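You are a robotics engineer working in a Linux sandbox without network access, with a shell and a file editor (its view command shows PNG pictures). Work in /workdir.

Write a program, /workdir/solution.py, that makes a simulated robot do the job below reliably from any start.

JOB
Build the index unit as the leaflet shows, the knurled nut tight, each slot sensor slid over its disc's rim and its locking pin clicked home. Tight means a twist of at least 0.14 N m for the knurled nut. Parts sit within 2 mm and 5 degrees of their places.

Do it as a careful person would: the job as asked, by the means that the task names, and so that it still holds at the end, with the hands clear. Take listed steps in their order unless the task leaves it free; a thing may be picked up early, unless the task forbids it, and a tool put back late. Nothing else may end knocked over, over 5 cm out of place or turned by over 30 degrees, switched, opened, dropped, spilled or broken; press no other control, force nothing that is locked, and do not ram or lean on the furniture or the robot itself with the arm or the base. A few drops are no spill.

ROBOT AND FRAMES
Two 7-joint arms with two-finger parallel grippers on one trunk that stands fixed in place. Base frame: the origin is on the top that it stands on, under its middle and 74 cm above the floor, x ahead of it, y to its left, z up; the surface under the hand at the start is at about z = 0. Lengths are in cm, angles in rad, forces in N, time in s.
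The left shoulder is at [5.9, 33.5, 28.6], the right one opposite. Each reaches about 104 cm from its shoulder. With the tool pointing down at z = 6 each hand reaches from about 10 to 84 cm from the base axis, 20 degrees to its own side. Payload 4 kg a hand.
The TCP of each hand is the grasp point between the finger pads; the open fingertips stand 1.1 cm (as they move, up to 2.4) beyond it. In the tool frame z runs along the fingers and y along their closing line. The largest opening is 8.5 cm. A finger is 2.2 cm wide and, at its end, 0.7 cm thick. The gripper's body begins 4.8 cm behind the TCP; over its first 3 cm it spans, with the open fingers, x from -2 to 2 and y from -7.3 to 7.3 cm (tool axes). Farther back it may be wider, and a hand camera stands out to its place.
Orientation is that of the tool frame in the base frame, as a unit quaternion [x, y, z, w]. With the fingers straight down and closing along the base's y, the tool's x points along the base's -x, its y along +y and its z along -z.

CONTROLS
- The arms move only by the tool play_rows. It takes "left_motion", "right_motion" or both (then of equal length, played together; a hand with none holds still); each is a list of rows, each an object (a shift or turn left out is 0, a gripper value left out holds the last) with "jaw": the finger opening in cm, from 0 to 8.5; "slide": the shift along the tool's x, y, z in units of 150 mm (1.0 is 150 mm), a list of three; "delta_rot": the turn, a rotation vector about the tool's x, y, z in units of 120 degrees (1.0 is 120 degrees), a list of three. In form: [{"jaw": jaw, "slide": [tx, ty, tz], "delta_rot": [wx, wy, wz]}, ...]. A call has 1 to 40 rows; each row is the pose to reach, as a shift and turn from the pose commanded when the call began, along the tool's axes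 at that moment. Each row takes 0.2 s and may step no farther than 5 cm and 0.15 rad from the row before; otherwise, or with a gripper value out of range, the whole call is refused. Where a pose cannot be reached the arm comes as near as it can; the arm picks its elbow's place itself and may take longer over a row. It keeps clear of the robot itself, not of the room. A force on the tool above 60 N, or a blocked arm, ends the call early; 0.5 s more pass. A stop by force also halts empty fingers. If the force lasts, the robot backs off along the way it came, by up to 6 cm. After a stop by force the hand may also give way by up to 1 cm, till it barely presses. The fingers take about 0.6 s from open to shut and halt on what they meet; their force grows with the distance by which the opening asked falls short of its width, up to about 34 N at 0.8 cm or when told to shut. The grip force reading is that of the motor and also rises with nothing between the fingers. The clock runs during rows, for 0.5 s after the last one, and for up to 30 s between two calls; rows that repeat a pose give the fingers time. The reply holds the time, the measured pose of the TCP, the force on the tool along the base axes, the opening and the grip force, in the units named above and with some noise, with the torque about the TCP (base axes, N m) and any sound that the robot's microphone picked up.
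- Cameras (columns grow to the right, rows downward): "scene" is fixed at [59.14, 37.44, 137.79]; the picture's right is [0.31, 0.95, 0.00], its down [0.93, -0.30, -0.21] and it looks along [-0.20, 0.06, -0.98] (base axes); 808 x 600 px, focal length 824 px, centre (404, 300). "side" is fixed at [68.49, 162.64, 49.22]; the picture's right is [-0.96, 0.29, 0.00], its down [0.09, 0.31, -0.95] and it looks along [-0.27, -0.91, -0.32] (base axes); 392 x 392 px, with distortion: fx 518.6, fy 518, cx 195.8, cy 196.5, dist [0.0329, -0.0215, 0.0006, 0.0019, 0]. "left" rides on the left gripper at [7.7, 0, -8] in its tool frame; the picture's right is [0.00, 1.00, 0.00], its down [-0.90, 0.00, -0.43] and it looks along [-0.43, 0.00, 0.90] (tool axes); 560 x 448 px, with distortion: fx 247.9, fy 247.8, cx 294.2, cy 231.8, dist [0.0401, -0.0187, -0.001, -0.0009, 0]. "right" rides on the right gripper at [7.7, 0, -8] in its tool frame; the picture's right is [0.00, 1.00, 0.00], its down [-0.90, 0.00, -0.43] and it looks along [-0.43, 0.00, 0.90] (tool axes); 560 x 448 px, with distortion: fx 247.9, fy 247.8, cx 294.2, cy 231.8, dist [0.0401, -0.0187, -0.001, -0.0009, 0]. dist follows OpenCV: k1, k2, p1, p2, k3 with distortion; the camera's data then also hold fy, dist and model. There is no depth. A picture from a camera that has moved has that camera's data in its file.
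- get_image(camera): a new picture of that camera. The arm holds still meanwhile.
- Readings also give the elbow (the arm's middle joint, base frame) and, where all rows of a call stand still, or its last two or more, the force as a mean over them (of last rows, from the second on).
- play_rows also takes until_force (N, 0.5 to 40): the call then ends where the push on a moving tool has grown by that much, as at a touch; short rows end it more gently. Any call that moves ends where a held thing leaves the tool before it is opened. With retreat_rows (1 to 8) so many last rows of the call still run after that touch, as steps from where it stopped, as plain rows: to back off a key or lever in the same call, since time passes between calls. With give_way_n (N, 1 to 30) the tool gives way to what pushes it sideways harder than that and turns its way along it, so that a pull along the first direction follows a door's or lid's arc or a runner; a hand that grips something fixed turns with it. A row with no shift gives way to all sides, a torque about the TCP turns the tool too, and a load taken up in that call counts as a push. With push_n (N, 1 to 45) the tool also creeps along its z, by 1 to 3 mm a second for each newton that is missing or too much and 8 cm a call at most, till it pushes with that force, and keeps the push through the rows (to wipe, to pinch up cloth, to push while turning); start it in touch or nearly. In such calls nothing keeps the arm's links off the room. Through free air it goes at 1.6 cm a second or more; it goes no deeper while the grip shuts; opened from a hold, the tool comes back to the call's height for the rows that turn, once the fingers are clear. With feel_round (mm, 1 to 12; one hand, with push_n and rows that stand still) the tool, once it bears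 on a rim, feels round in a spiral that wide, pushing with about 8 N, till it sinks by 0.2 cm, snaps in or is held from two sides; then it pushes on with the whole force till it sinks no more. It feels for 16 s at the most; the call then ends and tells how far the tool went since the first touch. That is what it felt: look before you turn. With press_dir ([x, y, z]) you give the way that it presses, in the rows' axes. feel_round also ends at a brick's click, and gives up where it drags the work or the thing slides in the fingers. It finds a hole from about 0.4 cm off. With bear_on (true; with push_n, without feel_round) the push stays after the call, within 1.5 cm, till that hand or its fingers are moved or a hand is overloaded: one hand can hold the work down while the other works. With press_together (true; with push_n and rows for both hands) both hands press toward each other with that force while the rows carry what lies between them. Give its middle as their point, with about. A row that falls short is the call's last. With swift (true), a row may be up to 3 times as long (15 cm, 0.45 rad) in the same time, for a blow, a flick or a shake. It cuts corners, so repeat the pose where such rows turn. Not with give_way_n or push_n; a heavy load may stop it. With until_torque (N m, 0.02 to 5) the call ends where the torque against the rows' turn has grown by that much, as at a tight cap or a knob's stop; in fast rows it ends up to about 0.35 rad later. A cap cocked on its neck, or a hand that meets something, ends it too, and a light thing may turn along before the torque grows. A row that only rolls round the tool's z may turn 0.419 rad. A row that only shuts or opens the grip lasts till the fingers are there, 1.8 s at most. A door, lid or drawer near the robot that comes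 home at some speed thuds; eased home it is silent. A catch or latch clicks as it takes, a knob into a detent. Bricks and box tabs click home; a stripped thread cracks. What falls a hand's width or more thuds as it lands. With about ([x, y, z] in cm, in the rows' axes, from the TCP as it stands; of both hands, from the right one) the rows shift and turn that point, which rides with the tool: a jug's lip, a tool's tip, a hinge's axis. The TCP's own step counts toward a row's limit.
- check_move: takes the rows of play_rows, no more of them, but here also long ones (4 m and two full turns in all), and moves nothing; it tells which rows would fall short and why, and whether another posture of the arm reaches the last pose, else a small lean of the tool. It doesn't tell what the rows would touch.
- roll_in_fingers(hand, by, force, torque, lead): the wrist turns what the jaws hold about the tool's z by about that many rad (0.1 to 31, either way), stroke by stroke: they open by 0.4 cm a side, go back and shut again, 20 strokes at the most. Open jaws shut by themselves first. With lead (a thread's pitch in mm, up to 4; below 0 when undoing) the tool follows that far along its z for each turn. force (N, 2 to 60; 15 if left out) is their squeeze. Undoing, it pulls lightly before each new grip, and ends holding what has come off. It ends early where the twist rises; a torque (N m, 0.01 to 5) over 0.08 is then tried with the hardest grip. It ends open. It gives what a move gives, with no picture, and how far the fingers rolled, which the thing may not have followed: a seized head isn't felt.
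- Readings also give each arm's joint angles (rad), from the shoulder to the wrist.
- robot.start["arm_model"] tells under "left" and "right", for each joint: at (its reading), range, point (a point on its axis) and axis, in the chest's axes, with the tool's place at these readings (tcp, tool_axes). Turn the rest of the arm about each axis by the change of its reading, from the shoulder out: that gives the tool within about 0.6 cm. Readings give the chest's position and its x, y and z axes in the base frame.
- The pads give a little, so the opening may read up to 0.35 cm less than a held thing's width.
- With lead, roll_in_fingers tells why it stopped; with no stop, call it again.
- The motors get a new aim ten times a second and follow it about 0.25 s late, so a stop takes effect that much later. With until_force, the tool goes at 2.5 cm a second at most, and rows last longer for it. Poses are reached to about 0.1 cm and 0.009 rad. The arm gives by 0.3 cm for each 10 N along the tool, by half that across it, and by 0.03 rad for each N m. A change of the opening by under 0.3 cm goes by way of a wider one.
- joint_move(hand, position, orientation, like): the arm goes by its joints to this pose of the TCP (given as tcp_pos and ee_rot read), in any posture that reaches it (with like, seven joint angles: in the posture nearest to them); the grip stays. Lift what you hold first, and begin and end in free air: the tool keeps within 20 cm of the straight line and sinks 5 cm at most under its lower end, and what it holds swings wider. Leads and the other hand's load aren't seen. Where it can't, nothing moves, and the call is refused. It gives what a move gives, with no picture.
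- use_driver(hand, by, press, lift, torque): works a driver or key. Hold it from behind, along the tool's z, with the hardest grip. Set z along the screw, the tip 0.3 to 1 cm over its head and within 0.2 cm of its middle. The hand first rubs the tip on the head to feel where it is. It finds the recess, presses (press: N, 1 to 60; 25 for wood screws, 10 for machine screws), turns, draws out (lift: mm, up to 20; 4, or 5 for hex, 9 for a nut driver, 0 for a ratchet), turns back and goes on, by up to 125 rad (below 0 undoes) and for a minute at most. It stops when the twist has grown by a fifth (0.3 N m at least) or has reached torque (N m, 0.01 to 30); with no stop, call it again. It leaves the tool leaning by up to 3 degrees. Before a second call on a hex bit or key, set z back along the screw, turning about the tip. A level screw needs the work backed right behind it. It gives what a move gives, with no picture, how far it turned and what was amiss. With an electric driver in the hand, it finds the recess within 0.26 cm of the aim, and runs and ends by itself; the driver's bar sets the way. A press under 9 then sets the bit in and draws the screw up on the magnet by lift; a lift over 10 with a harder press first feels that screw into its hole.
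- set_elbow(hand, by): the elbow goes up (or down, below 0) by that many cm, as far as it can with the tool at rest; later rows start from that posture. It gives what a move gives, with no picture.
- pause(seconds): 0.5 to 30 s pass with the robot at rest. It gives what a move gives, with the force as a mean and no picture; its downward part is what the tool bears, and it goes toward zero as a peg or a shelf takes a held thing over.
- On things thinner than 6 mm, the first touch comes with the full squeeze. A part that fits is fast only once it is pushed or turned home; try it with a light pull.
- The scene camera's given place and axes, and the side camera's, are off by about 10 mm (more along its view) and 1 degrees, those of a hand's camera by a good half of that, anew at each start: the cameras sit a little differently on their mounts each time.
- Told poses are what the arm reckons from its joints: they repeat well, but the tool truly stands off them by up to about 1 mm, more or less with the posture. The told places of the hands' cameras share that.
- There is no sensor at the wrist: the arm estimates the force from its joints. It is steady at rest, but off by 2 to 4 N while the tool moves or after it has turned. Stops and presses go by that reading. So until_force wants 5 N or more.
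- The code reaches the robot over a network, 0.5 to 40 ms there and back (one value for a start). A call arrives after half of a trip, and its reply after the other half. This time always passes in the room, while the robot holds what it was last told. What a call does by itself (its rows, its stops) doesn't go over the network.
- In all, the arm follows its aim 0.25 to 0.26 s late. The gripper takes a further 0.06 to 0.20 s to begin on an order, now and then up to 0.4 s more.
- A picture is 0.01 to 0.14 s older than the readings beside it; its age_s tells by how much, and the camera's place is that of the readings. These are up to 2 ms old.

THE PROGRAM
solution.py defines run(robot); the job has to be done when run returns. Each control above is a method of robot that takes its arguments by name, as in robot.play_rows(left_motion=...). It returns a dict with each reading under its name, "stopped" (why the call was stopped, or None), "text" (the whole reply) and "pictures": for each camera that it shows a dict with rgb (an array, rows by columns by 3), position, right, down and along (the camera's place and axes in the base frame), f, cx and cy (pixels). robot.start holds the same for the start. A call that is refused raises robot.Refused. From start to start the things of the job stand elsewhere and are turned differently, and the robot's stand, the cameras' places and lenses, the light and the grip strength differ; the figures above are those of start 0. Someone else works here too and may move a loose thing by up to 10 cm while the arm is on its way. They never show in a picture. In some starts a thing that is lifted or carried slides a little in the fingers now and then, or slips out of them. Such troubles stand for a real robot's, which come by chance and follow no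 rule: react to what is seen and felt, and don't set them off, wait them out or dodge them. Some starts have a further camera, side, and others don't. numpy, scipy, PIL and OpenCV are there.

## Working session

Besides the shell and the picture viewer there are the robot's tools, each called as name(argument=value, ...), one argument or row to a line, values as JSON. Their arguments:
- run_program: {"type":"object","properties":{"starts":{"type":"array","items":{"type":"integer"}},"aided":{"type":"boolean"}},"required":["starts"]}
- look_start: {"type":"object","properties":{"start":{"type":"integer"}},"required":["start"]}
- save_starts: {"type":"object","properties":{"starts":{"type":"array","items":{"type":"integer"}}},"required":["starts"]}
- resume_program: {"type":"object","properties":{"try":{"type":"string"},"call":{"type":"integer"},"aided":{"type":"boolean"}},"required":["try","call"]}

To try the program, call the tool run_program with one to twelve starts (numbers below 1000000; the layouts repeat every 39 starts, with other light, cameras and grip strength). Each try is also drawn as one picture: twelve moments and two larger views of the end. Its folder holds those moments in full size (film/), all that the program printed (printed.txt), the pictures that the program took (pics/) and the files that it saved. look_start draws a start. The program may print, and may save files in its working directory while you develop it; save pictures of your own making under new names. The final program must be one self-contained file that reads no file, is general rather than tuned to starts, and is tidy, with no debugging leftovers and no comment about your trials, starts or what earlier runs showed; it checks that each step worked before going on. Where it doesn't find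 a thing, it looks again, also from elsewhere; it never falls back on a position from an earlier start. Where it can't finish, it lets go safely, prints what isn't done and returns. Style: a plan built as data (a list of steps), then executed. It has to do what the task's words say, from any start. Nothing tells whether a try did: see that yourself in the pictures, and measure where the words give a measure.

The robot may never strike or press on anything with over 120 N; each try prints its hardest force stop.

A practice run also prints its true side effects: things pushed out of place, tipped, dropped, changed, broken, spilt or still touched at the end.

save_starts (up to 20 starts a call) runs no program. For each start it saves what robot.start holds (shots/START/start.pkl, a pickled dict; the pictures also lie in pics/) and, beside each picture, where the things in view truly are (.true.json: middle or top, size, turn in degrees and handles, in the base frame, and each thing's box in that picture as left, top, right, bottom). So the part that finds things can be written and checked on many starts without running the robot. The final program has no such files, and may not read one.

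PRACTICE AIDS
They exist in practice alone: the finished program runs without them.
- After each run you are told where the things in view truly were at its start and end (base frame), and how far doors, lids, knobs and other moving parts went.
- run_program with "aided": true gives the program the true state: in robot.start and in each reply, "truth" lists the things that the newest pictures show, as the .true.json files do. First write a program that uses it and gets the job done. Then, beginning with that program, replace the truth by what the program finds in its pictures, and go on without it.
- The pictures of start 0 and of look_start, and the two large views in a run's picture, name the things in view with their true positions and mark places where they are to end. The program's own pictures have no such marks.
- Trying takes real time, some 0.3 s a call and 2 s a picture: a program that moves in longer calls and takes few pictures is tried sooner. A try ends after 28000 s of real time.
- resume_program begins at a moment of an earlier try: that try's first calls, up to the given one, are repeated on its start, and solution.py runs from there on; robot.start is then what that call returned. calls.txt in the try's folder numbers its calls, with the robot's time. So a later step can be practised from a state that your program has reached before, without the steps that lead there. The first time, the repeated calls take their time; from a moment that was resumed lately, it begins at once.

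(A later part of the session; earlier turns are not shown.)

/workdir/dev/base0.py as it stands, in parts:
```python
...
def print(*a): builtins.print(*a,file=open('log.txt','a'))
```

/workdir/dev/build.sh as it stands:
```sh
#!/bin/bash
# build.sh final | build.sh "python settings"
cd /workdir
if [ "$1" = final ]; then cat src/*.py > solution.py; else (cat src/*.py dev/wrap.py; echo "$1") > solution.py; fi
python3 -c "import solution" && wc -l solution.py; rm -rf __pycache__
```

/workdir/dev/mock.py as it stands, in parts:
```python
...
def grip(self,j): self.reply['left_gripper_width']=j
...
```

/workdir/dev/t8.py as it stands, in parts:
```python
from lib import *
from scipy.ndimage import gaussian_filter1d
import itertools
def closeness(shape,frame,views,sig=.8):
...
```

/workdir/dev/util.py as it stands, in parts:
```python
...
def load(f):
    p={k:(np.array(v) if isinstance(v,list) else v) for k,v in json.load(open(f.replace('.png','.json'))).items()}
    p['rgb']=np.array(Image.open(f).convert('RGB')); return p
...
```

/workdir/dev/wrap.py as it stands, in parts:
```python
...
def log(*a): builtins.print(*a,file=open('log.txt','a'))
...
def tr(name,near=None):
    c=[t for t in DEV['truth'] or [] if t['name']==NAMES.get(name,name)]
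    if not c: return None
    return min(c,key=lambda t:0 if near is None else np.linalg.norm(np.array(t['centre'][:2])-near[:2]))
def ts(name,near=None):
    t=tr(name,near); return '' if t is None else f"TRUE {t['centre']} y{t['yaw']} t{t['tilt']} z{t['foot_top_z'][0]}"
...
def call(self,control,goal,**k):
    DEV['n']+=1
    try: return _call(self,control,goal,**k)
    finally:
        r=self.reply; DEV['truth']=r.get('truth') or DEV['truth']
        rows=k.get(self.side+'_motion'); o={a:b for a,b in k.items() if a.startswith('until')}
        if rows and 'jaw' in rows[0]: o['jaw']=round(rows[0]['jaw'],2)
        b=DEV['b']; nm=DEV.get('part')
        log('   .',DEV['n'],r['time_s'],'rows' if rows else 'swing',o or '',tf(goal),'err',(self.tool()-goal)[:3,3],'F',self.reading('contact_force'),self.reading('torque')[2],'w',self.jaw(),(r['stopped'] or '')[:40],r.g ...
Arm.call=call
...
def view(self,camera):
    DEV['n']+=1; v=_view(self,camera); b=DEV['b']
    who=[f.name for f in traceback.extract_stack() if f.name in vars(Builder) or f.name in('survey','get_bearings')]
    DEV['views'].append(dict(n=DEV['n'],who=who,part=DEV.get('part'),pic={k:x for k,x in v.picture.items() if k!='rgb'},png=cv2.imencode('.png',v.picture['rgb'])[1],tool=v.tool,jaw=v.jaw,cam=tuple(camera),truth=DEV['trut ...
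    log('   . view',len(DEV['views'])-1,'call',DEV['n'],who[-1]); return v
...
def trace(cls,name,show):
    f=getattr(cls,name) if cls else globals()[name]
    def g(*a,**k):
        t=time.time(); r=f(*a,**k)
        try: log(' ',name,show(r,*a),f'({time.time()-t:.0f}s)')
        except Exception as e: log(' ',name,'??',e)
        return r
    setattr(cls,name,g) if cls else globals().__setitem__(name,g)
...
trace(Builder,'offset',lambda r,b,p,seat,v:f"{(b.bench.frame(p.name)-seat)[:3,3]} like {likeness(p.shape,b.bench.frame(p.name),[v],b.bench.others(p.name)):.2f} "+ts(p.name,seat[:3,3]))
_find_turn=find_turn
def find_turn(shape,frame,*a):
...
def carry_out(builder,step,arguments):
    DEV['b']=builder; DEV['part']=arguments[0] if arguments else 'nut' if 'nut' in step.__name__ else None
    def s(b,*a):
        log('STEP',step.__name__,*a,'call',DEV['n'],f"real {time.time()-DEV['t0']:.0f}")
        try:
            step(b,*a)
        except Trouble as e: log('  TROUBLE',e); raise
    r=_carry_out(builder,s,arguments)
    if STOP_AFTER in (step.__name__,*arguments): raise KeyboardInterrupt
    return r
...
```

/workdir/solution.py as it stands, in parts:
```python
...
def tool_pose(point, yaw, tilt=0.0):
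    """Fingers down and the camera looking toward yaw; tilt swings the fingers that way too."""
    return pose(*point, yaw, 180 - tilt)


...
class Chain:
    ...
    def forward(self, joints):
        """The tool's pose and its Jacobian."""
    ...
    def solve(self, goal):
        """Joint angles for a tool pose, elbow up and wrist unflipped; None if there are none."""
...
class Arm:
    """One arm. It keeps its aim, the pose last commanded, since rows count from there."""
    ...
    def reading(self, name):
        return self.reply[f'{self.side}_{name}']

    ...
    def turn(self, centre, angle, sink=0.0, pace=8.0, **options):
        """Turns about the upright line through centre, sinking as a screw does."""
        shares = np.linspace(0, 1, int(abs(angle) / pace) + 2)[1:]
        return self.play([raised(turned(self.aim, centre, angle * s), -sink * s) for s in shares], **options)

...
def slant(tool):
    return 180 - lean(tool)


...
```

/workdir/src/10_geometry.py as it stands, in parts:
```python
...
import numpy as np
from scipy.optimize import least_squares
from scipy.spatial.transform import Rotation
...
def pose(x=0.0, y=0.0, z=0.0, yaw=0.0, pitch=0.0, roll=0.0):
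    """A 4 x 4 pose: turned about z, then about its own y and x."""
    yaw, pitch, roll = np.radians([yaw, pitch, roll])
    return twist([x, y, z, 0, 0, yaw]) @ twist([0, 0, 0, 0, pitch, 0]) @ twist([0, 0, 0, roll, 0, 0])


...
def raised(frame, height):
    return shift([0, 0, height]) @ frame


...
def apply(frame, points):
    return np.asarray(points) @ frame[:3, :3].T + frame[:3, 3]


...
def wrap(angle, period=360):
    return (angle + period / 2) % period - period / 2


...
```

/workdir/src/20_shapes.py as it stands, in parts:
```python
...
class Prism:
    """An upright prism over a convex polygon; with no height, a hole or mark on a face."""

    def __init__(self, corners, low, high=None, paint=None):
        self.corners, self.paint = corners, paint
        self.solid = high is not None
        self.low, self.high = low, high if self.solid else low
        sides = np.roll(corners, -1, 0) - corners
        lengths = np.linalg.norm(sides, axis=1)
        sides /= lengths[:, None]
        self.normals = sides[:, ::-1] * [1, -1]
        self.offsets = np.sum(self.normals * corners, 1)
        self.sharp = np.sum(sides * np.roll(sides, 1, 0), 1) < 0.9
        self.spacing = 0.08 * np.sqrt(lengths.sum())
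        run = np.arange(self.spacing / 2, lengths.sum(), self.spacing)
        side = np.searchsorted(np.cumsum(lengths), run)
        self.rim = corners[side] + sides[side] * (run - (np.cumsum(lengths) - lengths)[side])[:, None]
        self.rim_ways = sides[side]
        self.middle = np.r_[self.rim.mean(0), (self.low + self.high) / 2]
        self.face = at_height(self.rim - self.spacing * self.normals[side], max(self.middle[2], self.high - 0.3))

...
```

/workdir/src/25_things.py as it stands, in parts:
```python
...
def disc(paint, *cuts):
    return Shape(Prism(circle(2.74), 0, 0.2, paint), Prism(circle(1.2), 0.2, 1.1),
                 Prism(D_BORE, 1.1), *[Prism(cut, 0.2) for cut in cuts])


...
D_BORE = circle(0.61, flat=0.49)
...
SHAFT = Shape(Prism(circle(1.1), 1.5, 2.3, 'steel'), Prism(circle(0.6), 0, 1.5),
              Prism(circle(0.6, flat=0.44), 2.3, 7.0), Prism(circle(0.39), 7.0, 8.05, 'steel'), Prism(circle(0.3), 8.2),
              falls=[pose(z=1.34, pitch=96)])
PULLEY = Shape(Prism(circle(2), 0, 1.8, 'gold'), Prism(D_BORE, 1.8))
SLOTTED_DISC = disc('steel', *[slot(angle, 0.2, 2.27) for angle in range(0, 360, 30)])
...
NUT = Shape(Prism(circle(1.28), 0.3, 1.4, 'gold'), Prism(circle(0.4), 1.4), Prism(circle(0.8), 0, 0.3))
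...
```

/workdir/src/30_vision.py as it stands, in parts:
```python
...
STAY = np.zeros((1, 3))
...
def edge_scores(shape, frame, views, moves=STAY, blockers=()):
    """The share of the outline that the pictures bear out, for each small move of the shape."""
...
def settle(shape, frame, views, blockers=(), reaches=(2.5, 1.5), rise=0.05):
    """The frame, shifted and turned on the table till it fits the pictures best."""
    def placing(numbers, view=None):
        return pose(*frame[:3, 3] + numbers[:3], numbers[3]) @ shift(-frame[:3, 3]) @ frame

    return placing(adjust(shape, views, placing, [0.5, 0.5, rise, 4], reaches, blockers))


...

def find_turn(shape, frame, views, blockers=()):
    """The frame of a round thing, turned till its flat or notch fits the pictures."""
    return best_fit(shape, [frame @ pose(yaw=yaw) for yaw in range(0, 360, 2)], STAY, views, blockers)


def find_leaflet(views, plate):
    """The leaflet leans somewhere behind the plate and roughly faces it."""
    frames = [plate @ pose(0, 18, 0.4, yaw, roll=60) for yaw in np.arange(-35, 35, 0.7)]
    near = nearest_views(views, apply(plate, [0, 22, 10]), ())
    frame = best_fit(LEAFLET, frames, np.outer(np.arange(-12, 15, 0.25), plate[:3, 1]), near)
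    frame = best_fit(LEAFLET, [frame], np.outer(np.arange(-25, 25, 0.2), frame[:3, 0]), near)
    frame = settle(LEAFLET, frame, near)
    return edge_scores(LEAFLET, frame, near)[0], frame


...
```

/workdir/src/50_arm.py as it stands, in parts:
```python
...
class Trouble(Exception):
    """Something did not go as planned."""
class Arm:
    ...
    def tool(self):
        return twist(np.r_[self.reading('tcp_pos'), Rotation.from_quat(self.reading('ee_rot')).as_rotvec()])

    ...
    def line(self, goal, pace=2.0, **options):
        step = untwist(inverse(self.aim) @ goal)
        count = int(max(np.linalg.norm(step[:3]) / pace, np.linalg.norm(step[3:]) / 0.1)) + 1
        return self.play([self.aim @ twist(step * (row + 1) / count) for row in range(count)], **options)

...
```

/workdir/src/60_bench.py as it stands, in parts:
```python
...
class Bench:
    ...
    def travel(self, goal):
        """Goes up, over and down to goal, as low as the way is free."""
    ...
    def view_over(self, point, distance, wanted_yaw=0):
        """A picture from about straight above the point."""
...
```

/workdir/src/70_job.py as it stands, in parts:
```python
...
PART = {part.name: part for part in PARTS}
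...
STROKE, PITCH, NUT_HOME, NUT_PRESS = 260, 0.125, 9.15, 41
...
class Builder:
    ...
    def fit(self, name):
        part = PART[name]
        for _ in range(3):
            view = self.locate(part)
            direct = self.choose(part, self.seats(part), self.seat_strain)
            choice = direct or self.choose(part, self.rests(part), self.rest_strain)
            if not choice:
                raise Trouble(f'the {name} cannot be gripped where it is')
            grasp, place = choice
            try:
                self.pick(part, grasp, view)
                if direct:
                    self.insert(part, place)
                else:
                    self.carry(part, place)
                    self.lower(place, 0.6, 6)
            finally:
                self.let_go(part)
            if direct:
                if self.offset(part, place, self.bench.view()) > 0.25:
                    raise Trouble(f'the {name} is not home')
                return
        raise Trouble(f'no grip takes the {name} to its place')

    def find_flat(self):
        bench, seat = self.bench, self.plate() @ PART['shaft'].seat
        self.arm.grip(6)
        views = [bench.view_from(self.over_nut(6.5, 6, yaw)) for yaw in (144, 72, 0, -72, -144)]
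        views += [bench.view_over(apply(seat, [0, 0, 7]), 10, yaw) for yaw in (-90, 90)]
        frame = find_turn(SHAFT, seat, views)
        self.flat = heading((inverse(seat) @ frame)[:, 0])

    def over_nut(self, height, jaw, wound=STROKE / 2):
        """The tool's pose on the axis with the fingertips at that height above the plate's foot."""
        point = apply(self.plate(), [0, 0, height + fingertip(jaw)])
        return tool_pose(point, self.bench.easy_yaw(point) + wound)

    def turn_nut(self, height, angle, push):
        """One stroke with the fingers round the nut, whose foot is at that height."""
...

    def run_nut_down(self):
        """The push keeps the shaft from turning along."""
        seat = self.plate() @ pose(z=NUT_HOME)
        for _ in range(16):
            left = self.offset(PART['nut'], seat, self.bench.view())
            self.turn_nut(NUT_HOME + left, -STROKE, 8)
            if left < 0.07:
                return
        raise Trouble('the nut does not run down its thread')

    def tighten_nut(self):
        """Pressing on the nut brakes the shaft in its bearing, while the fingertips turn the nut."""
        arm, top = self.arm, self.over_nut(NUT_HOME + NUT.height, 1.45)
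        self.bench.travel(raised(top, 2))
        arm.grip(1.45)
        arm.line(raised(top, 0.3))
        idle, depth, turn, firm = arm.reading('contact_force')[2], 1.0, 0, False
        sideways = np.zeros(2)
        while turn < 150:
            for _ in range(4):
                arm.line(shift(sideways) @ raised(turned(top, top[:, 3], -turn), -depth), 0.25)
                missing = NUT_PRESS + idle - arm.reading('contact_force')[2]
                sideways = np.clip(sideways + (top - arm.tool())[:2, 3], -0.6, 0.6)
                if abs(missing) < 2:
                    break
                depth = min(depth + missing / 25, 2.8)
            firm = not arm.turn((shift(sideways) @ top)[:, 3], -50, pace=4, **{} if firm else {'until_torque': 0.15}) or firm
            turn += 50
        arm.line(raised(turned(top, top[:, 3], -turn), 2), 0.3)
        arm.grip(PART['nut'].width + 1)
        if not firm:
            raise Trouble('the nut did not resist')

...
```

```bash
cd /workdir && python3 - <<'E'
def sub(p,*pairs):
    s=open(p).read()
    for a,b in pairs:
        assert a in s,a
        s=s.replace(a,b)
    open(p,'w').write(s)
open('dev/ed.py','w').write('''def sub(p,*pairs):
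    p='/workdir/'+p; s=open(p).read()
    for a,b in pairs:
        assert s.count(a)==1,(s.count(a),a)
        s=s.replace(a,b)
    open(p,'w').write(s)
def between(p,a,b,new):
    p='/workdir/'+p; s=open(p).read(); i=s.index(a); j=s.index(b,i+1) if b else len(s)
    open(p,'w').write(s[:i]+new+s[j:])
''')
exec(open('dev/ed.py').read())
sub('src/10_geometry.py',("from scipy.optimize","from scipy.ndimage import gaussian_filter1d\nfrom scipy.optimize"))
sub('src/20_shapes.py',("paint=None):","paint=None, detail=1):"),("run = np.arange(self.spacing / 2, lengths.sum(), self.spacing)","run = np.arange(0.5, detail * lengths.sum() / self.spacing) * self.spacing / detail"))
sub('src/25_things.py',("Prism(D_BORE, 1.1)","Prism(D_BORE, 1.1, detail=3)"),("Prism(D_BORE, 1.8)","Prism(D_BORE, 1.8, detail=3)"),("2.3, 7.0)","2.3, 7.0, detail=2)"))
between('src/30_vision.py','def find_turn','def find_leaflet','''def find_turn(shape, frame, views, blockers=()):
    """The frame of a round thing, turned till its flat or notch fits the pictures."""
    frames = [frame @ pose(yaw=yaw) for yaw in range(360)]
    scores = [edge_scores(shape, frame, views, STAY, blockers)[0] for frame in frames]
    return frames[gaussian_filter1d(scores, 3, mode='wrap').argmax()]


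''')
sub('src/70_job.py',('''        views += [bench.view_over(apply(seat, [0, 0, 7]), 10, yaw) for yaw in (-90, 90)]
        frame = find_turn(SHAFT, seat, views)''','''        frame = find_turn(SHAFT, settle(SHAFT, seat, views, rise=0.3), views)'''),
("self.bench.view()) > 0.25:","self.bench.view()) > 0.55:"))
between('src/70_job.py','    def run_nut_down','    def tighten_nut','''    def nut_gap(self):
        """Feels how far the nut stands above its seat."""
        top = self.over_nut(NUT_HOME + NUT.height, 1.45)
        self.bench.travel(raised(top, 2))
        self.arm.grip(1.45)
        self.arm.line(raised(top, -0.8), 0.12, until_force=8)
        gap = self.arm.tool()[2, 3] - top[2, 3]
        self.arm.line(raised(top, 2))
        self.arm.grip(PART['nut'].width + 1)
        return gap

    def run_nut_down(self):
        """Turns the nut till it sinks no more. The push keeps the shaft from turning along."""
        gap, lead = self.nut_gap(), PITCH * STROKE / 360
        while True:
            for left in np.arange(max(gap, 0), -lead, -lead):
                self.turn_nut(NUT_HOME + max(left, 0), -STROKE, 8)
            before, gap = gap, self.nut_gap()
            if before - gap < lead / 2:
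                break
        if abs(gap) > 0.3:
            raise Trouble('the nut does not run down its thread')

''')
sub('dev/wrap.py',("_find_turn=find_turn","trace(Builder,'nut_gap',lambda r,b:f\"{r:.2f} \"+ts('nut')+' '+rel())\ndef rel():\n    a,b=tr('nut'),tr('shaft') or tr('home disc'); return f\"rel {(a['yaw']-b['yaw'])%360} {b['name'][:5]} {b['yaw']}\" if a and b else ''\n_find_turn=find_turn"),("ts(nm,goal[:3,3]) if nm else '')","ts(nm,goal[:3,3]) if nm else '',rel() if nm=='nut' else '')"),("'nut' if 'nut' in step.__name__ else None","'nut' if 'nut' in step.__name__ or 'notch' in step.__name__ else None"))
E
dev/build.sh "CHEAT_FLAT=False;ATTEMPTS=2"
```

```text
1271 solution.py
```

run_program(
  starts=[25,20],
  aided=true,
)

```text
start 25: the program ran to its end; ended at 899 s after 452 calls; force stops 0; side effects: none; picture: runs/031_start25/film.png
truly, at the start (base frame, cm): ball bearing middle [48.2, 57.3, 0.8], turned 12.0 degrees; index shaft middle [30.8, 30.8, 4.1], turned 108.0 degrees; timing pulley middle [22.9, 46.3, 0.9], turned -156.0 degrees; slotted disc middle [56.3, 50.1, 0.6], turned -100.0 degrees; spacer ring middle [30.3, 48.7, 0.5], turned -89.0 degrees; home disc middle [34.9, 58.7, 0.6], turned -112.0 degrees; short slot sensor middle [30.9, 40.8, 2.8], turned -177.0 degrees; tall slot sensor middle [38.7, 45.9, 3.9], turned -79.0 degrees; knurled nut middle [42.9, 54.0, 0.7], turned -67.0 degrees; locking pin middle [39.7, 28.7, 1.8], turned -80.0 degrees; locking pin middle [16.1, 25.2, 1.8], turned 36.0 degrees; index unit leaflet middle [57.1, 22.2, 13.3], turned -130.0 degrees; shaft board middle [32.2, 22.3, 1.1], turned -135.0 degrees
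truly, at the end (base frame, cm): ball bearing middle [43.1, 40.3, 2.5], turned -38.0 degrees; index shaft middle [43.2, 40.3, 5.9], turned -92.0 degrees; timing pulley middle [43.2, 40.3, 5.0], turned -91.0 degrees; slotted disc middle [43.2, 40.3, 6.5], turned -91.0 degrees; spacer ring middle [43.1, 40.3, 7.5], turned 40.0 degrees; home disc middle [43.1, 40.3, 8.6], turned -93.0 degrees; short slot sensor middle [30.9, 40.8, 2.8], turned -177.0 degrees; tall slot sensor middle [38.7, 45.9, 3.9], turned -79.0 degrees; knurled nut middle [43.2, 40.3, 9.9], turned -168.0 degrees; locking pin middle [39.7, 28.7, 1.8], turned -80.0 degrees; locking pin middle [16.1, 25.2, 1.8], turned 36.0 degrees; index unit leaflet middle [57.1, 22.2, 13.3], turned -130.0 degrees; shaft board middle [32.2, 22.3, 1.1], turned -135.0 degrees
Stopped, since the notch does not face the stripe. Not done: turn the notch toward the stripe; slide the short sensor in; slide the tall sensor in; pin the short sensor; pin the tall sensor

start 20: the program ran to its end; ended at 867 s after 434 calls; force stops 0; side effects: none; picture: runs/031_start20/film.png
truly, at the start (base frame, cm): ball bearing middle [52.0, 73.5, 0.8], turned 21.0 degrees; index shaft middle [50.2, 36.4, 4.1], turned -170.0 degrees; timing pulley middle [42.3, 56.8, 0.9], turned -104.0 degrees; slotted disc middle [38.7, 63.5, 0.6], turned -40.0 degrees; spacer ring middle [64.3, 53.6, 0.5], turned -15.0 degrees; home disc middle [56.8, 63.9, 0.6], turned -75.0 degrees; short slot sensor middle [21.9, 44.1, 2.8], turned 3.0 degrees; tall slot sensor middle [34.7, 35.2, 3.9], turned 63.0 degrees; knurled nut middle [43.0, 68.6, 0.7], turned 167.0 degrees; locking pin middle [60.7, 49.3, 1.8], turned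 61.0 degrees; locking pin middle [57.7, 46.1, 1.8], turned 21.0 degrees; shaft board middle [39.2, 29.3, 1.1], turned -135.0 degrees
truly, at the end (base frame, cm): ball bearing middle [50.2, 47.4, 2.5], turned 121.0 degrees; index shaft middle [50.2, 47.3, 5.9], turned 49.0 degrees; timing pulley middle [50.2, 47.4, 5.0], turned 48.0 degrees; slotted disc middle [50.2, 47.4, 6.5], turned 49.0 degrees; spacer ring middle [50.2, 47.4, 7.5], turned -160.0 degrees; home disc middle [50.2, 47.4, 8.6], turned 49.0 degrees; short slot sensor middle [21.9, 44.1, 2.8], turned 3.0 degrees; tall slot sensor middle [34.7, 35.2, 3.9], turned 63.0 degrees; knurled nut middle [50.2, 47.3, 9.9], turned 140.0 degrees; locking pin middle [60.7, 49.3, 1.8], turned 61.0 degrees; locking pin middle [57.7, 46.1, 1.8], turned 21.0 degrees; shaft board middle [39.2, 29.3, 1.1], turned -135.0 degrees; index unit leaflet middle [68.5, 29.1, 13.3], turned -123.0 degrees
Stopped, since the notch does not face the stripe. Not done: turn the notch toward the stripe; slide the short sensor in; slide the tall sensor in; pin the short sensor; pin the tall sensor
```

```bash
cd /workdir; for r in runs/031*; do echo $r; grep 'TROUBLE\|find_turn' $r/log.txt | cut -c1-60; grep -v '^   \.' $r/log.txt | grep -v 'held_pose\|sightings\|pick hold' | sed -n '/STEP fit nut/,$p'; done
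```

```text
runs/031_start20
  find_turn [50.23 47.35  1.83] y-165.7 l0.0 err -0.72226946
  find_turn [42.32 56.71  0.01] y-103.8 l0.0 err 0.246146083
  find_turn [42.33 56.71 -0.  ] y-102.7 l0.0 err 1.268518997
  find_turn [38.8  63.49  0.01] y-40.1 l0.0 err -0.072653344
  find_turn [38.82 63.49 -0.06] y-40.5 l0.0 err -0.546938435
  find_turn [56.86 63.81 -0.02] y-74.8 l0.0 err 0.1980003147
  find_turn [56.87 63.8  -0.07] y-76.1 l0.0 err -1.112510706
  TROUBLE the notch does not face the stripe
  TROUBLE the notch does not face the stripe
STEP fit nut call 180 real 428
  locate [43.14 68.52  0.01] y0.0 l0.0 TRUE [43.0, 68.6, 0.7] y167.0 t0 z0.0 (4s)
  choose [43.14 68.52  2.73] y-150 t0 -> [50.23 47.32 12.73] y-30 t0 (1s)
  lower gap -0.03 (6s)
  offset [0.   0.   0.02] like 0.75 TRUE [50.2, 47.4, 10.5] y28.0 t0 z9.8 (0s)
STEP run_nut_down call 202 real 494
  nut_gap 0.79 TRUE [49.4, 48.0, 10.6] y35.0 t7 z9.7 rel 195.0 index -160.0 (27s)
  nut_gap 0.17 TRUE [49.4, 48.0, 10.0] y-31.0 t7 z9.1 rel 112.0 index -143.0 (28s)
  nut_gap 0.16 TRUE [49.5, 48.1, 10.0] y-97.0 t7 z9.1 rel 112.0 index 151.0 (24s)
STEP tighten_nut call 334 real 1252
STEP aim_notch call 349 real 1303
  TROUBLE the notch does not face the stripe
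STEP aim_notch call 393 real 1445
  TROUBLE the notch does not face the stripe
END 434 real 1556
runs/031_start25
  find_turn [43.05 40.32  1.86] y121.0 l0.0 err -2.023519176
  find_turn [22.88 46.28 -0.  ] y-155.8 l0.0 err 0.156108279
  find_turn [22.89 46.28 -0.  ] y-155.5 l0.0 err 0.463496467
  find_turn [56.21 50.04  0.01] y-99.6 l0.0 err 0.4177474942
  find_turn [56.2  50.04 -0.03] y-100.3 l0.0 err -0.25660869
  find_turn [34.88 58.61 -0.02] y-112.0 l0.0 err 0.002670781
  find_turn [34.87 58.61 -0.1 ] y-111.7 l0.0 err 0.284573893
  TROUBLE the notch does not face the stripe
  TROUBLE the notch does not face the stripe
STEP fit nut call 172 real 422
  locate [42.8  53.95  0.01] y-0.2 l0.0 TRUE [42.9, 54.0, 0.7] y-67.0 t0 z0.0 (4s)
  choose [42.8  53.95  2.73] y-150 t0 -> [43.07 40.3  12.67] y-45 t0 (1s)
  lower gap -0.08 (6s)
  offset [ 0.   0.  -0.1] like 0.77 TRUE [43.2, 40.3, 10.5] y138.0 t0 z9.8 (0s)
STEP run_nut_down call 194 real 495
  nut_gap 0.90 TRUE [42.9, 41.7, 10.6] y143.0 t9 z9.7 rel 19.0 index 124.0 (26s)
  nut_gap 0.19 TRUE [44.1, 40.8, 10.0] y57.0 t8 z9.0 rel 284.0 index 133.0 (12s)
  nut_gap 0.18 TRUE [43.2, 41.4, 10.0] y-95.0 t8 z9.1 rel 284.0 index -19.0 (20s)
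STEP tighten_nut call 349 real 1206
STEP aim_notch call 369 real 1289
  TROUBLE the notch does not face the stripe
STEP aim_notch call 409 real 1392
  TROUBLE the notch does not face the stripe
END 452 real 1548
```

```bash
cd /workdir && cat > dev/calls.sh <<'E'
#!/bin/bash
# calls.sh run from to
awk -v a=$2 -v b=$3 '$1=="." && $2+0>=a && $2+0<=b' /workdir/runs/$1/log.txt | sed 's/^   \. //; s/  */ /g; s/rows //; s/TRUE //; s/until_//; s/, / /g; s/\[ /[/g'
E
chmod +x dev/calls.sh; dev/calls.sh 031_start25 186 216; echo; dev/calls.sh 031_start25 345 392
```

```text
186 340.0 [43.09 40.29 13.1 ] y-45 t0 err [0. -0.02 -0.02] F [-1.8 -0.8 -0.7] -0.21 w 2.57 [43.1 40.3 11.1] y38.0 t1 z10.3 rel 276.0 index 122.0
187 341.8 {'force': 6} [43.09 40.29 12.2 ] y-45 t0 err [0.04 -0.01 0.42] F [1.6 0.9 0.9] -0.04 w 2.57 stopped in row 6 (left hand): the force [43.2 40.3 10.6] y38.0 t0 z9.9 rel 277.0 index 121.0
188 342.5 [43.13 40.28 12.22] y-45 t0 err [0. 0. 0.39] F [1.3 1.3 8.7] 0.0 w 2.57 [43.2 40.3 10.6] y38.0 t0 z9.9 rel 277.0 index 121.0
189 347.0 [43.01 40.29 12.17] y-203 t0 err [0.1 0.05 0.36] F [2.8 1.3 7.7] 0.13 w 2.57 [43.2 40.3 10.5] y-120.0 t0 z9.8 rel 120.0 index 120.0
190 350.1 [43.08 40.36 12.13] y55 t0 err [0.06 -0. 0.36] F [1.6 1.5 7.6] 0.09 w 2.57 [43.2 40.3 10.5] y138.0 t0 z9.8 rel 18.0 index 120.0
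191 350.8 [43.14 40.36 12.49] y55 t0 err [0. 0. 0.] F [1.5 1.1 1.3] 0.04 w 2.57 [43.2 40.3 10.5] y138.0 t0 z9.8 rel 19.0 index 119.0
192 352.2 {'jaw': 3.6} [43.14 40.36 12.49] y55 t0 err [0. 0. 0.] F [1.5 1.3 0.8] 0.04 w 3.56 [43.2 40.3 10.5] y138.0 t0 z9.8 rel 19.0 index 119.0
193 353.6 [43.14 40.36 16.04] y55 t0 err [-0.06 -0. -0.01] F [2.7 1.3 0.3] -0.19 w 3.56 [43.2 40.3 10.5] y138.0 t0 z9.8 rel 19.0 index 119.0
195 365.4 swing [43.07 40.3 15.02] y-39 t0 err [0.02 -0.03 -0.06] F [-0.3 1.4 -0.8] -0.04 w 3.59 [42.8 41.7 10.6] y143.0 t10 z9.6 rel 19.0 index 124.0
196 366.4 {'jaw': 1.45} [43.07 40.3 15.02] y-39 t0 err [-0. -0.03 0.05] F [0.0 0.8 -0.6] -0.09 w 1.4 [42.8 41.7 10.6] y143.0 t10 z9.6 rel 19.0 index 124.0
197 369.8 {'force': 8} [43.07 40.3 12.68] y-39 t0 err [0.07 -0.06 1.24] F [1.2 0.0 1.9] 0.08 w 1.4 stopped in row 15 (left hand): the force [42.8 41.7 10.6] y143.0 t9 z9.6 rel 19.0 index 124.0
198 370.5 [43.07 40.3 15.02] y-39 t0 err [-0.06 0.04 0. ] F [0.4 -0.2 1.7] 0.01 w 1.4 [42.9 41.7 10.6] y143.0 t9 z9.7 rel 19.0 index 124.0
199 371.6 {'jaw': 3.6} [43.07 40.3 15.02] y-39 t0 err [-0.06 0.05 -0.03] F [-0.1 -0.2 1.5] 0.05 w 3.65 [42.9 41.7 10.6] y143.0 t9 z9.7 rel 19.0 index 124.0
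200 372.4 swing [43.07 40.3 15.82] y-39 t0 err [0.04 -0.02 -0.01] F [1.4 -0.3 0.4] 0.0 w 3.59 [42.9 41.7 10.6] y143.0 t9 z9.7 rel 19.0 index 124.0
201 373.8 [43.07 40.3 12.82] y-39 t0 err [0.27 0.15 0.59] F [2.3 1.2 14.4] 0.13 w 3.75 [43.0 41.8 10.6] y143.0 t10 z9.6 rel 19.0 index 124.0
202 374.9 {'jaw': 0.0} [43.07 40.3 12.82] y-39 t0 err [0.31 -0.09 1. ] F [0.1 -2.3 21.5] 0.06 w 0.0 [43.2 41.5 10.6] y112.0 t8 z9.7 rel 349.0 index 123.0
203 375.6 [43.07 40.3 12.42] y-39 t0 err [0.41 -0.14 1.36] F [-0.3 -3.5 29.0] 0.02 w 0.0 [43.3 41.5 10.6] y112.0 t8 z9.6 rel 349.0 index 123.0
204 380.1 [43.07 40.3 12.37] y-196 t0 err [0.33 0.19 1.38] F [-0.1 3.2 34.2] 0.34 w 0.0 [44.1 39.4 10.5] y-46.0 t10 z9.6 rel 191.0 index 123.0
205 382.8 [43.07 40.3 12.33] y61 t0 err [0.55 0.14 1.27] F [0.9 -1.3 2.1] 0.21 w 0.0 stopped in row 11 (left hand): the held [43.1 40.3 10.4] y-124.0 t0 z9.7 rel 112.0 index 124.0
206 383.5 [43.62 40.44 14. ] y89 t0 err [-0.03 0.02 -0.02] F [-0.3 0.0 2.1] 0.14 w 0.0 [43.1 40.3 10.4] y-124.0 t0 z9.7 rel 112.0 index 124.0
207 384.6 {'jaw': 3.6} [43.62 40.44 14. ] y89 t0 err [-0.03 0.02 -0.02] F [0.0 0.0 1.7] 0.13 w 3.59 [43.1 40.3 10.4] y-124.0 t0 z9.7 rel 112.0 index 124.0
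208 385.5 [43.62 40.44 17. ] y89 t0 err [-0. 0.06 0.07] F [2.6 -0.8 1.6] 0.16 w 3.59 [43.1 40.3 10.4] y-124.0 t0 z9.7 rel 112.0 index 124.0
209 396.0 swing [43.07 40.3 15.73] y-39 t0 err [0.02 -0.02 0.03] F [1.6 -1.7 0.1] -0.02 w 3.59 [43.1 40.3 10.4] y-124.0 t0 z9.7 rel 112.0 index 124.0
210 397.3 [43.07 40.3 12.73] y-39 t0 err [-0.03 0. -0.07] F [2.0 0.3 0.4] 0.1 w 3.59 [43.1 40.3 10.4] y-124.0 t0 z9.7 rel 112.0 index 124.0
211 398.2 {'jaw': 0.0} [43.07 40.3 12.73] y-39 t0 err [0.03 0.01 0.05] F [2.2 -0.1 1.3] 0.0 w 2.59 [43.1 40.3 10.4] y-124.0 t0 z9.7 rel 112.0 index 124.0
212 398.9 [43.07 40.3 12.33] y-39 t0 err [0.07 0. 0.44] F [0.1 -0.4 9.1] 0.02 w 2.59 [43.2 40.3 10.4] y-124.0 t0 z9.7 rel 112.0 index 124.0
213 403.4 [43.07 40.3 12.28] y-196 t0 err [0.1 0.05 0.33] F [1.4 1.6 8.7] 0.37 w 2.57 [43.2 40.3 10.4] y81.0 t1 z9.7 rel 319.0 index 122.0
214 406.5 [43.07 40.3 12.24] y61 t0 err [0.08 0.04 0.32] F [-0.2 0.4 6.7] 0.1 w 2.57 [43.2 40.3 10.3] y-20.0 t0 z9.6 rel 219.0 index 121.0
215 408.0 [43.07 40.3 12.64] y61 t0 err [-0.01 -0.06 -0.02] F [1.2 -0.9 -0.1] 0.04 w 2.57 [43.1 40.3 10.4] y-20.0 t0 z9.7 rel 219.0 index 121.0
216 409.7 {'jaw': 3.6} [43.07 40.3 12.64] y61 t0 err [-0.05 -0.05 -0.05] F [1.7 -0.8 1.3] -0.05 w 3.56 [43.1 40.3 10.3] y-20.0 t0 z9.6 rel 219.0 index 121.0

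345 727.7 swing [43.07 40.3 15.02] y-39 t0 err [-0.02 0. -0.03] F [-0.2 -1.1 0.6] 0.02 w 3.59 [43.1 41.4 10.0] y-95.0 t8 z9.1 rel 284.0 index -19.0
346 728.8 {'jaw': 1.45} [43.07 40.3 15.02] y-39 t0 err [-0.02 0. -0.04] F [0.1 -0.8 -0.1] 0.06 w 1.4 [43.1 41.4 10.0] y-95.0 t8 z9.1 rel 284.0 index -19.0
347 733.4 {'force': 8} [43.07 40.3 12.68] y-39 t0 err [0.05 -0.07 0.52] F [-1.4 -0.5 2.9] -0.08 w 1.4 stopped in row 20 (left hand): the force [43.2 41.4 10.0] y-95.0 t8 z9.1 rel 284.0 index -19.0
348 734.1 [43.07 40.3 15.02] y-39 t0 err [-0.07 0.03 0.01] F [-0.6 1.1 1.2] -0.07 w 1.4 [43.2 41.4 10.0] y-95.0 t8 z9.1 rel 284.0 index -19.0
349 735.1 {'jaw': 3.6} [43.07 40.3 15.02] y-39 t0 err [-0.12 0.1 -0.02] F [-0.4 -0.1 0.0] 0.02 w 3.65 [43.2 41.4 10.0] y-95.0 t8 z9.1 rel 284.0 index -19.0
350 735.8 swing [43.07 40.3 15.02] y-39 t0 err [-0.07 0.02 -0.03] F [-1.0 0.2 -0.3] -0.06 w 3.59 [43.2 41.4 10.0] y-95.0 t8 z9.1 rel 284.0 index -19.0
351 737.0 {'jaw': 1.45} [43.07 40.3 15.02] y-39 t0 err [-0.07 0.03 -0.04] F [-0.7 0.2 -0.1] -0.1 w 1.4 [43.2 41.4 10.0] y-95.0 t8 z9.1 rel 284.0 index -19.0
352 737.7 [43.07 40.3 13.32] y-39 t0 err [0.03 0.03 -0.03] F [0.0 -0.5 1.5] -0.08 w 1.4 [43.2 41.4 10.0] y-95.0 t8 z9.1 rel 284.0 index -19.0
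353 739.4 [43.07 40.3 12.02] y-39 t0 err [0.47 0. 0.96] F [1.5 -1.7 17.1] -0.07 w 1.51 [43.4 41.1 9.9] y-95.0 t6 z9.1 rel 284.0 index -19.0
354 740.9 [42.6 40.3 11. ] y-39 t0 err [0.81 -0.11 1.67] F [1.9 -5.7 30.9] -0.01 w 2.27 [43.2 40.8 9.9] y-95.0 t4 z9.1 rel 284.0 index -19.0
355 741.8 [42.47 40.41 10.54] y-39 t0 err [0.34 -0.21 0.94] F [0.1 -4.3 19.7] 0.08 w 3.13 [42.7 40.6 9.9] y-98.0 t4 z9.1 rel 283.0 index -21.0
356 742.7 [42.73 40.51 10.22] y-39 t0 err [0.09 -0.19 0.36] F [0.0 -4.3 10.1] -0.06 w 3.24 [42.9 40.7 9.9] y-98.0 t3 z9.1 rel 284.0 index -22.0
357 743.9 {'torque': 0.15} [42.84 40.69 10.22] y-89 t0 err [0.05 -0.34 0.48] F [0.0 1.8 0.7] -0.09 w 3.21 stopped in row 3 (left hand): the torque [43.1 40.7 9.9] y-104.0 t3 z9.1 rel 284.0 index -28.0
358 746.0 [42.98 40.49 10.22] y-89 t0 err [-0.01 -0.07 0.34] F [-2.9 -0.5 11.4] 0.17 w 3.24 [43.3 40.6 9.9] y-139.0 t3 z9.1 rel 283.0 index -62.0
359 746.7 [43.08 40.37 10.22] y-89 t0 err [-0.08 0.02 0.34] F [-2.9 0.2 9.7] 0.14 w 3.24 [43.3 40.6 9.9] y-139.0 t2 z9.1 rel 284.0 index -63.0
360 747.4 [43.15 40.28 10.22] y-89 t0 err [-0.11 0.02 0.32] F [-3.1 1.4 9.6] 0.1 w 3.24 [43.4 40.5 9.9] y-139.0 t2 z9.1 rel 284.0 index -63.0
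361 748.1 [43.18 40.28 10.22] y-89 t0 err [-0.14 0.01 0.32] F [-3.3 1.1 9.7] 0.16 w 3.24 [43.4 40.5 9.9] y-139.0 t2 z9.1 rel 284.0 index -63.0
362 751.2 [43.19 40.3 10.22] y-139 t0 err [-0.1 0.11 0.33] F [-4.0 3.4 9.6] 0.38 w 3.24 [43.5 40.3 9.9] y174.0 t2 z9.1 rel 284.0 index -110.0
363 751.9 [43.22 40.29 10.22] y-139 t0 err [-0.13 0.11 0.33] F [-4.0 3.6 10.4] 0.37 w 3.24 [43.5 40.3 9.9] y174.0 t2 z9.1 rel 284.0 index -110.0
364 752.6 [43.2 40.18 10.22] y-139 t0 err [-0.1 0.15 0.33] F [-3.7 4.7 9.9] 0.44 w 3.24 [43.5 40.3 9.9] y174.0 t2 z9.1 rel 284.0 index -110.0
365 753.4 [43.17 40.15 10.22] y-139 t0 err [-0.07 0.17 0.33] F [-3.5 4.8 9.7] 0.42 w 3.24 [43.5 40.3 9.9] y174.0 t2 z9.1 rel 284.0 index -110.0
366 754.1 [43.14 40.13 10.22] y-139 t0 err [-0.04 0.18 0.33] F [-3.8 4.7 9.8] 0.44 w 3.24 [43.5 40.2 9.9] y174.0 t2 z9.1 rel 284.0 index -110.0
367 757.4 [43.13 40.11 10.22] y-189 t0 err [-0.02 0.23 0.34] F [-1.4 3.9 9.7] 0.31 w 3.24 [43.3 40.1 9.9] y126.0 t2 z9.1 rel 284.0 index -158.0
368 759.1 [43.07 40.3 15.02] y-189 t0 err [0.15 0.02 -3.34] F [1.0 2.8 1.7] 0.19 w 2.57 stopped in row 6 (left hand): the held t [43.2 39.8 9.9] y126.0 t4 z9.1 rel 284.0 index -158.0
369 764.6 {'jaw': 3.6} [43.22 40.32 11.68] y-189 t-0 err [0. -0.13 -0.12] F [0.4 2.3 1.0] 0.24 w 4.13 [43.2 39.4 10.0] y127.0 t7 z9.0 rel 284.0 index -157.0
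370 767.2 swing [36.89 39.46 14.06] y-169 t0 err [0.03 0.01 0.01] F [-0.2 2.2 -1.4] 0.23 w 3.59 [42.2 40.0 10.0] y127.0 t7 z9.1 rel 283.0 index -156.0
372 771.5 swing [43.07 40.3 14.92] y-233 t0 err [0.02 -0.05 -0.03] F [1.8 2.5 -0.6] 0.21 w 3.59 [42.2 40.0 10.0] y127.0 t7 z9.1 rel 283.0 index -156.0
373 772.8 [43.07 40.3 11.92] y-233 t0 err [0.14 -0.08 0.76] F [0.1 1.1 16.4] 0.26 w 3.81 [42.6 40.1 9.9] y127.0 t5 z9.1 rel 283.0 index -156.0
374 773.9 {'jaw': 0.0} [43.07 40.3 11.92] y-233 t0 err [0.58 0.26 1.11] F [4.1 5.3 20.7] 0.15 w 0.0 [42.7 40.0 9.9] y127.0 t4 z9.1 rel 284.0 index -157.0
375 774.6 [43.07 40.3 11.92] y-233 t0 err [0.57 0.25 1.1 ] F [4.3 4.8 20.8] 0.15 w 0.0 [42.7 40.0 9.9] y127.0 t4 z9.1 rel 284.0 index -157.0
376 776.3 [43.07 40.3 11.92] y-104 t0 err [0.59 0.4 1.05] F [-1.2 2.3 -0.1] 0.2 w 0.0 stopped in row 6 (left hand): the held t [43.1 40.3 9.9] y133.0 t0 z9.2 rel 284.0 index -151.0
377 777.0 [43.66 40.7 12.97] y-201 t-1 err [0.04 0.02 0.02] F [-0.3 2.6 -0.8] 0.21 w 0.0 [43.1 40.3 9.9] y133.0 t0 z9.2 rel 284.0 index -151.0
378 778.1 {'jaw': 3.6} [43.66 40.7 12.97] y-201 t-1 err [0.04 0.02 0.01] F [-0.1 2.0 -1.0] 0.29 w 3.59 [43.1 40.3 9.9] y133.0 t0 z9.2 rel 284.0 index -151.0
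379 779.0 [43.66 40.7 15.97] y-201 t-1 err [0.1 -0.01 -0.01] F [2.7 3.4 -0.2] 0.15 w 3.59 [43.1 40.3 9.9] y133.0 t0 z9.2 rel 284.0 index -151.0
380 781.5 swing [36.89 39.46 14.06] y-169 t0 err [-0. 0.01 -0.01] F [0.9 3.5 0.6] 0.2 w 3.59 [43.1 40.3 9.9] y133.0 t0 z9.2 rel 284.0 index -151.0
382 784.2 swing [43.07 40.3 14.92] y-203 t0 err [-0.03 0.01 0.03] F [0.0 0.3 -0.1] 0.19 w 3.59 [43.1 40.3 9.9] y133.0 t0 z9.2 rel 284.0 index -151.0
383 785.6 [43.07 40.3 11.92] y-203 t0 err [-0.05 -0.01 -0.06] F [-0.8 1.7 0.4] 0.23 w 3.59 [43.1 40.3 9.9] y133.0 t0 z9.2 rel 284.0 index -151.0
384 786.5 {'jaw': 0.0} [43.07 40.3 11.92] y-203 t0 err [-0.04 0.01 0.05] F [-1.3 1.7 1.1] 0.31 w 2.59 [43.1 40.3 9.9] y133.0 t0 z9.1 rel 284.0 index -151.0
385 787.2 [43.07 40.3 11.92] y-203 t0 err [-0.03 0.01 0.05] F [-1.3 1.7 1.2] 0.3 w 2.59 [43.1 40.3 9.9] y133.0 t0 z9.1 rel 284.0 index -151.0
386 789.5 [43.07 40.3 11.92] y-135 t0 err [0.03 -0.01 0.05] F [0.3 1.6 0.6] 0.33 w 2.59 [43.2 40.3 9.9] y-159.0 t0 z9.2 rel 284.0 index -83.0
387 790.2 [43.07 40.3 11.92] y-135 t0 err [0.02 -0.01 0.05] F [0.4 1.8 0.2] 0.36 w 2.59 [43.2 40.3 9.9] y-159.0 t0 z9.2 rel 284.0 index -83.0
388 791.1 {'jaw': 3.6} [43.07 40.3 11.92] y-135 t0 err [0.03 -0.01 0.05] F [0.1 1.6 0.2] 0.33 w 3.59 [43.1 40.3 9.9] y-159.0 t0 z9.2 rel 284.0 index -83.0
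389 792.0 [43.07 40.3 14.92] y-135 t0 err [0.01 0.01 0.02] F [0.2 2.0 0.5] 0.19 w 3.59 [43.1 40.3 9.9] y-159.0 t0 z9.2 rel 284.0 index -83.0
390 794.0 swing [36.89 39.46 14.06] y-169 t0 err [0.03 -0.04 0.01] F [0.2 0.7 0.9] 0.29 w 3.59 [43.1 40.3 9.9] y-159.0 t0 z9.2 rel 284.0 index -83.0
392 796.7 swing [43.07 40.3 14.92] y-203 t0 err [-0. 0. -0.08] F [-1.1 3.3 -0.4] 0.18 w 3.59 [43.1 40.3 9.9] y-159.0 t0 z9.2 rel 284.0 index -83.0
```

```bash
cd /workdir && dev/calls.sh 031_start25 217 345 | grep -A1 swing | grep -v '^--' | sed 's/err.*w /w /' | cut -c1-110; python3 - <<'E'
import json,glob
print(glob.glob('/workdir/runs/031_start25/*'), glob.glob('/workdir/runs/031_start25/film/*'))
E
```

```text
218 422.1 swing [43.07 40.3 15.64] y-39 t0 w 3.65 [43.5 41.3 10.5] y-18.0 t7 z9.6 rel 219.0 index 123.0
219 423.4 [43.07 40.3 12.64] y-39 t0 w 3.75 [43.8 41.4 10.4] y-18.0 t9 z9.5 rel 219.0 index 123.0
227 447.4 swing [43.07 40.3 15.55] y-39 t0 w 3.59 [43.4 41.3 10.4] y85.0 t7 z9.5 rel 319.0 index 126.0
228 448.7 [43.07 40.3 12.55] y-39 t0 w 3.67 [43.7 41.4 10.3] y85.0 t9 z9.4 rel 319.0 index 126.0
236 472.9 swing [43.07 40.3 15.46] y-39 t0 w 3.59 [43.5 41.2 10.3] y-179.0 t7 z9.4 rel 57.0 index 124.0
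237 474.2 [43.07 40.3 12.46] y-39 t0 w 3.67 [43.8 41.4 10.3] y-179.0 t9 z9.3 rel 56.0 index 125.0
245 498.1 swing [43.07 40.3 15.37] y-39 t0 w 3.59 [43.5 41.3 10.2] y-76.0 t7 z9.3 rel 159.0 index 125.0
246 499.5 [43.07 40.3 12.37] y-39 t0 w 3.73 [43.7 41.4 10.2] y-75.0 t9 z9.2 rel 160.0 index 125.0
254 523.6 swing [43.07 40.3 15.28] y-39 t0 w 3.65 [43.4 41.2 10.1] y21.0 t7 z9.2 rel 256.0 index 125.0
255 525.0 [43.07 40.3 12.28] y-39 t0 w 3.75 [43.7 41.4 10.1] y21.0 t9 z9.1 rel 256.0 index 125.0
263 549.1 swing [43.07 40.3 15.19] y-39 t0 w 3.59 [43.5 41.2 10.0] y119.0 t7 z9.1 rel 354.0 index 125.0
264 550.5 [43.07 40.3 12.19] y-39 t0 w 3.67 [43.8 41.3 10.0] y119.0 t9 z9.0 rel 354.0 index 125.0
272 574.8 swing [43.07 40.3 15.1 ] y-39 t0 w 3.56 [42.9 41.4 10.0] y18.0 t8 z9.1 rel 286.0 index 92.0
273 576.2 [43.07 40.3 12.1 ] y-39 t0 w 3.75 [43.1 41.4 10.0] y18.0 t8 z9.1 rel 286.0 index 92.0
280 582.5 swing [43.07 40.3 15.01] y-39 t0 w 3.59 [43.1 40.3 9.9] y16.0 t0 z9.2 rel 285.0 index 91.0
281 583.8 [43.07 40.3 12.01] y-39 t0 w 3.59 [43.1 40.3 9.9] y16.0 t0 z9.2 rel 285.0 index 91.0
289 607.2 swing [43.07 40.3 14.92] y-39 t0 w 3.59 [43.3 41.5 10.0] y118.0 t9 z9.0 rel 287.0 index -169.0
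290 608.5 [43.07 40.3 11.92] y-39 t0 w 3.83 [43.6 41.5 10.0] y118.0 t10 z9.0 rel 287.0 index -169.0
298 633.0 swing [43.07 40.3 14.92] y-39 t0 w 3.65 [43.2 41.6 10.0] y66.0 t9 z9.0 rel 285.0 index 141.0
299 634.3 [43.07 40.3 11.92] y-39 t0 w 3.81 [43.5 41.7 10.0] y66.0 t11 z9.0 rel 285.0 index 141.0
306 649.4 swing [43.07 40.3 15.02] y-39 t0 w 3.59 [44.2 40.8 10.0] y57.0 t9 z9.0 rel 284.0 index 133.0
307 650.5 {'jaw': 1.45} [43.07 40.3 15.02] y-39 t0 w 1.49 [44.2 40.8 10.0] y57.0 t9 z9.0 rel 284.0 index 133.0
311 657.6 swing [43.07 40.3 15.11] y-39 t0 w 3.59 [44.1 40.8 10.0] y57.0 t8 z9.0 rel 284.0 index 133.0
312 658.9 [43.07 40.3 12.11] y-39 t0 w 3.73 [44.4 41.1 10.0] y57.0 t11 z8.9 rel 284.0 index 133.0
319 667.4 swing [43.07 40.3 15.02] y-39 t0 w 3.59 [43.1 40.3 9.9] y57.0 t0 z9.2 rel 284.0 index 133.0
320 668.7 [43.07 40.3 12.02] y-39 t0 w 3.59 [43.1 40.3 9.9] y57.0 t0 z9.2 rel 284.0 index 133.0
328 693.4 swing [43.07 40.3 14.93] y-39 t0 w 3.56 [42.8 41.7 10.0] y164.0 t10 z9.0 rel 284.0 index -120.0
329 694.7 [43.07 40.3 11.93] y-39 t0 w 3.81 [42.9 41.6 10.0] y164.0 t10 z9.0 rel 284.0 index -120.0
336 701.4 swing [43.07 40.3 14.92] y-39 t0 w 3.59 [43.1 40.3 9.9] y162.0 t0 z9.2 rel 284.0 index -122.0
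337 702.8 [43.07 40.3 11.92] y-39 t0 w 3.59 [43.1 40.3 9.9] y162.0 t0 z9.2 rel 284.0 index -122.0
345 727.7 swing [43.07 40.3 15.02] y-39 t0 w 3.59 [43.1 41.4 10.0] y-95.0 t8 z9.1 rel 284.0 index -19.0
['/workdir/runs/031_start25/log.txt', '/workdir/runs/031_start25/film', '/workdir/runs/031_start25/calls.txt', '/workdir/runs/031_start25/views.pkl', '/workdir/runs/031_start25/solution.py', '/workdir/runs/031_start25/printed.txt', '/workdir/runs/031_start25/pics', '/workdir/runs/031_start25/film.png'] ['/workdir/runs/031_start25/film/01_24s.png', '/workdir/runs/031_start25/film/07_365s.png', '/workdir/runs/031_start25/film/05_201s.png', '/workdir/runs/031_start25/film/04_151s.png', '/workdir/runs/031_start25/film/03_116s.png', '/workdir/runs/031_start25/film/09_575s.png', '/workdir/runs/031_start25/film/00_0s.png', '/workdir/runs/031_start25/film/11_899s.png', '/workdir/runs/031_start25/film/10_791s.png', '/workdir/runs/031_start25/film/08_455s.png', '/workdir/runs/031_start25/film/02_62s.png', '/workdir/runs/031_start25/film/06_285s.png']
```

```bash
cd /workdir && sed -n 193,196p runs/031_start25/calls.txt && (cat src/*.py; cat <<'E'

import pickle
def run(robot):
    np.set_printoptions(suppress=True,precision=2,linewidth=200)
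    class R:
        def __getattr__(s,k): return getattr(robot,k)
    r=R(); r.start={**pickle.load(open('/workdir/shots/25/start.pkl','rb')),**robot.start} if 'arm_model' not in robot.start else robot.start
    print('arm_model' in robot.start)
    a=Arm(r,'left'); q=lambda:np.array(a.reading('joint angles'))
    g=tool_pose([43.07,40.3,15.02],-39); q1=a.chain.solve(g); print(q(),a.chain.solve(a.aim),q1)
    for s in np.linspace(0,1,5): F=a.chain.forward(q()+(q1-q())*s)[0]; print(F[:3,3],round(slant(F)))
    for ang in (65,65,65,65,-130,-130,260,-260,260):
        a.turn(a.aim[:,3],ang,pace=20 if ang>0 else 8); print(ang,a.reply['time_s'],q(),a.reading('elbow'),(a.tool()-a.aim)[:3,3])
E
) > solution.py
```

```text
193 353.6 s play_rows
194 353.6 s get_image
195 365.4 s joint_move
196 366.4 s play_rows
```

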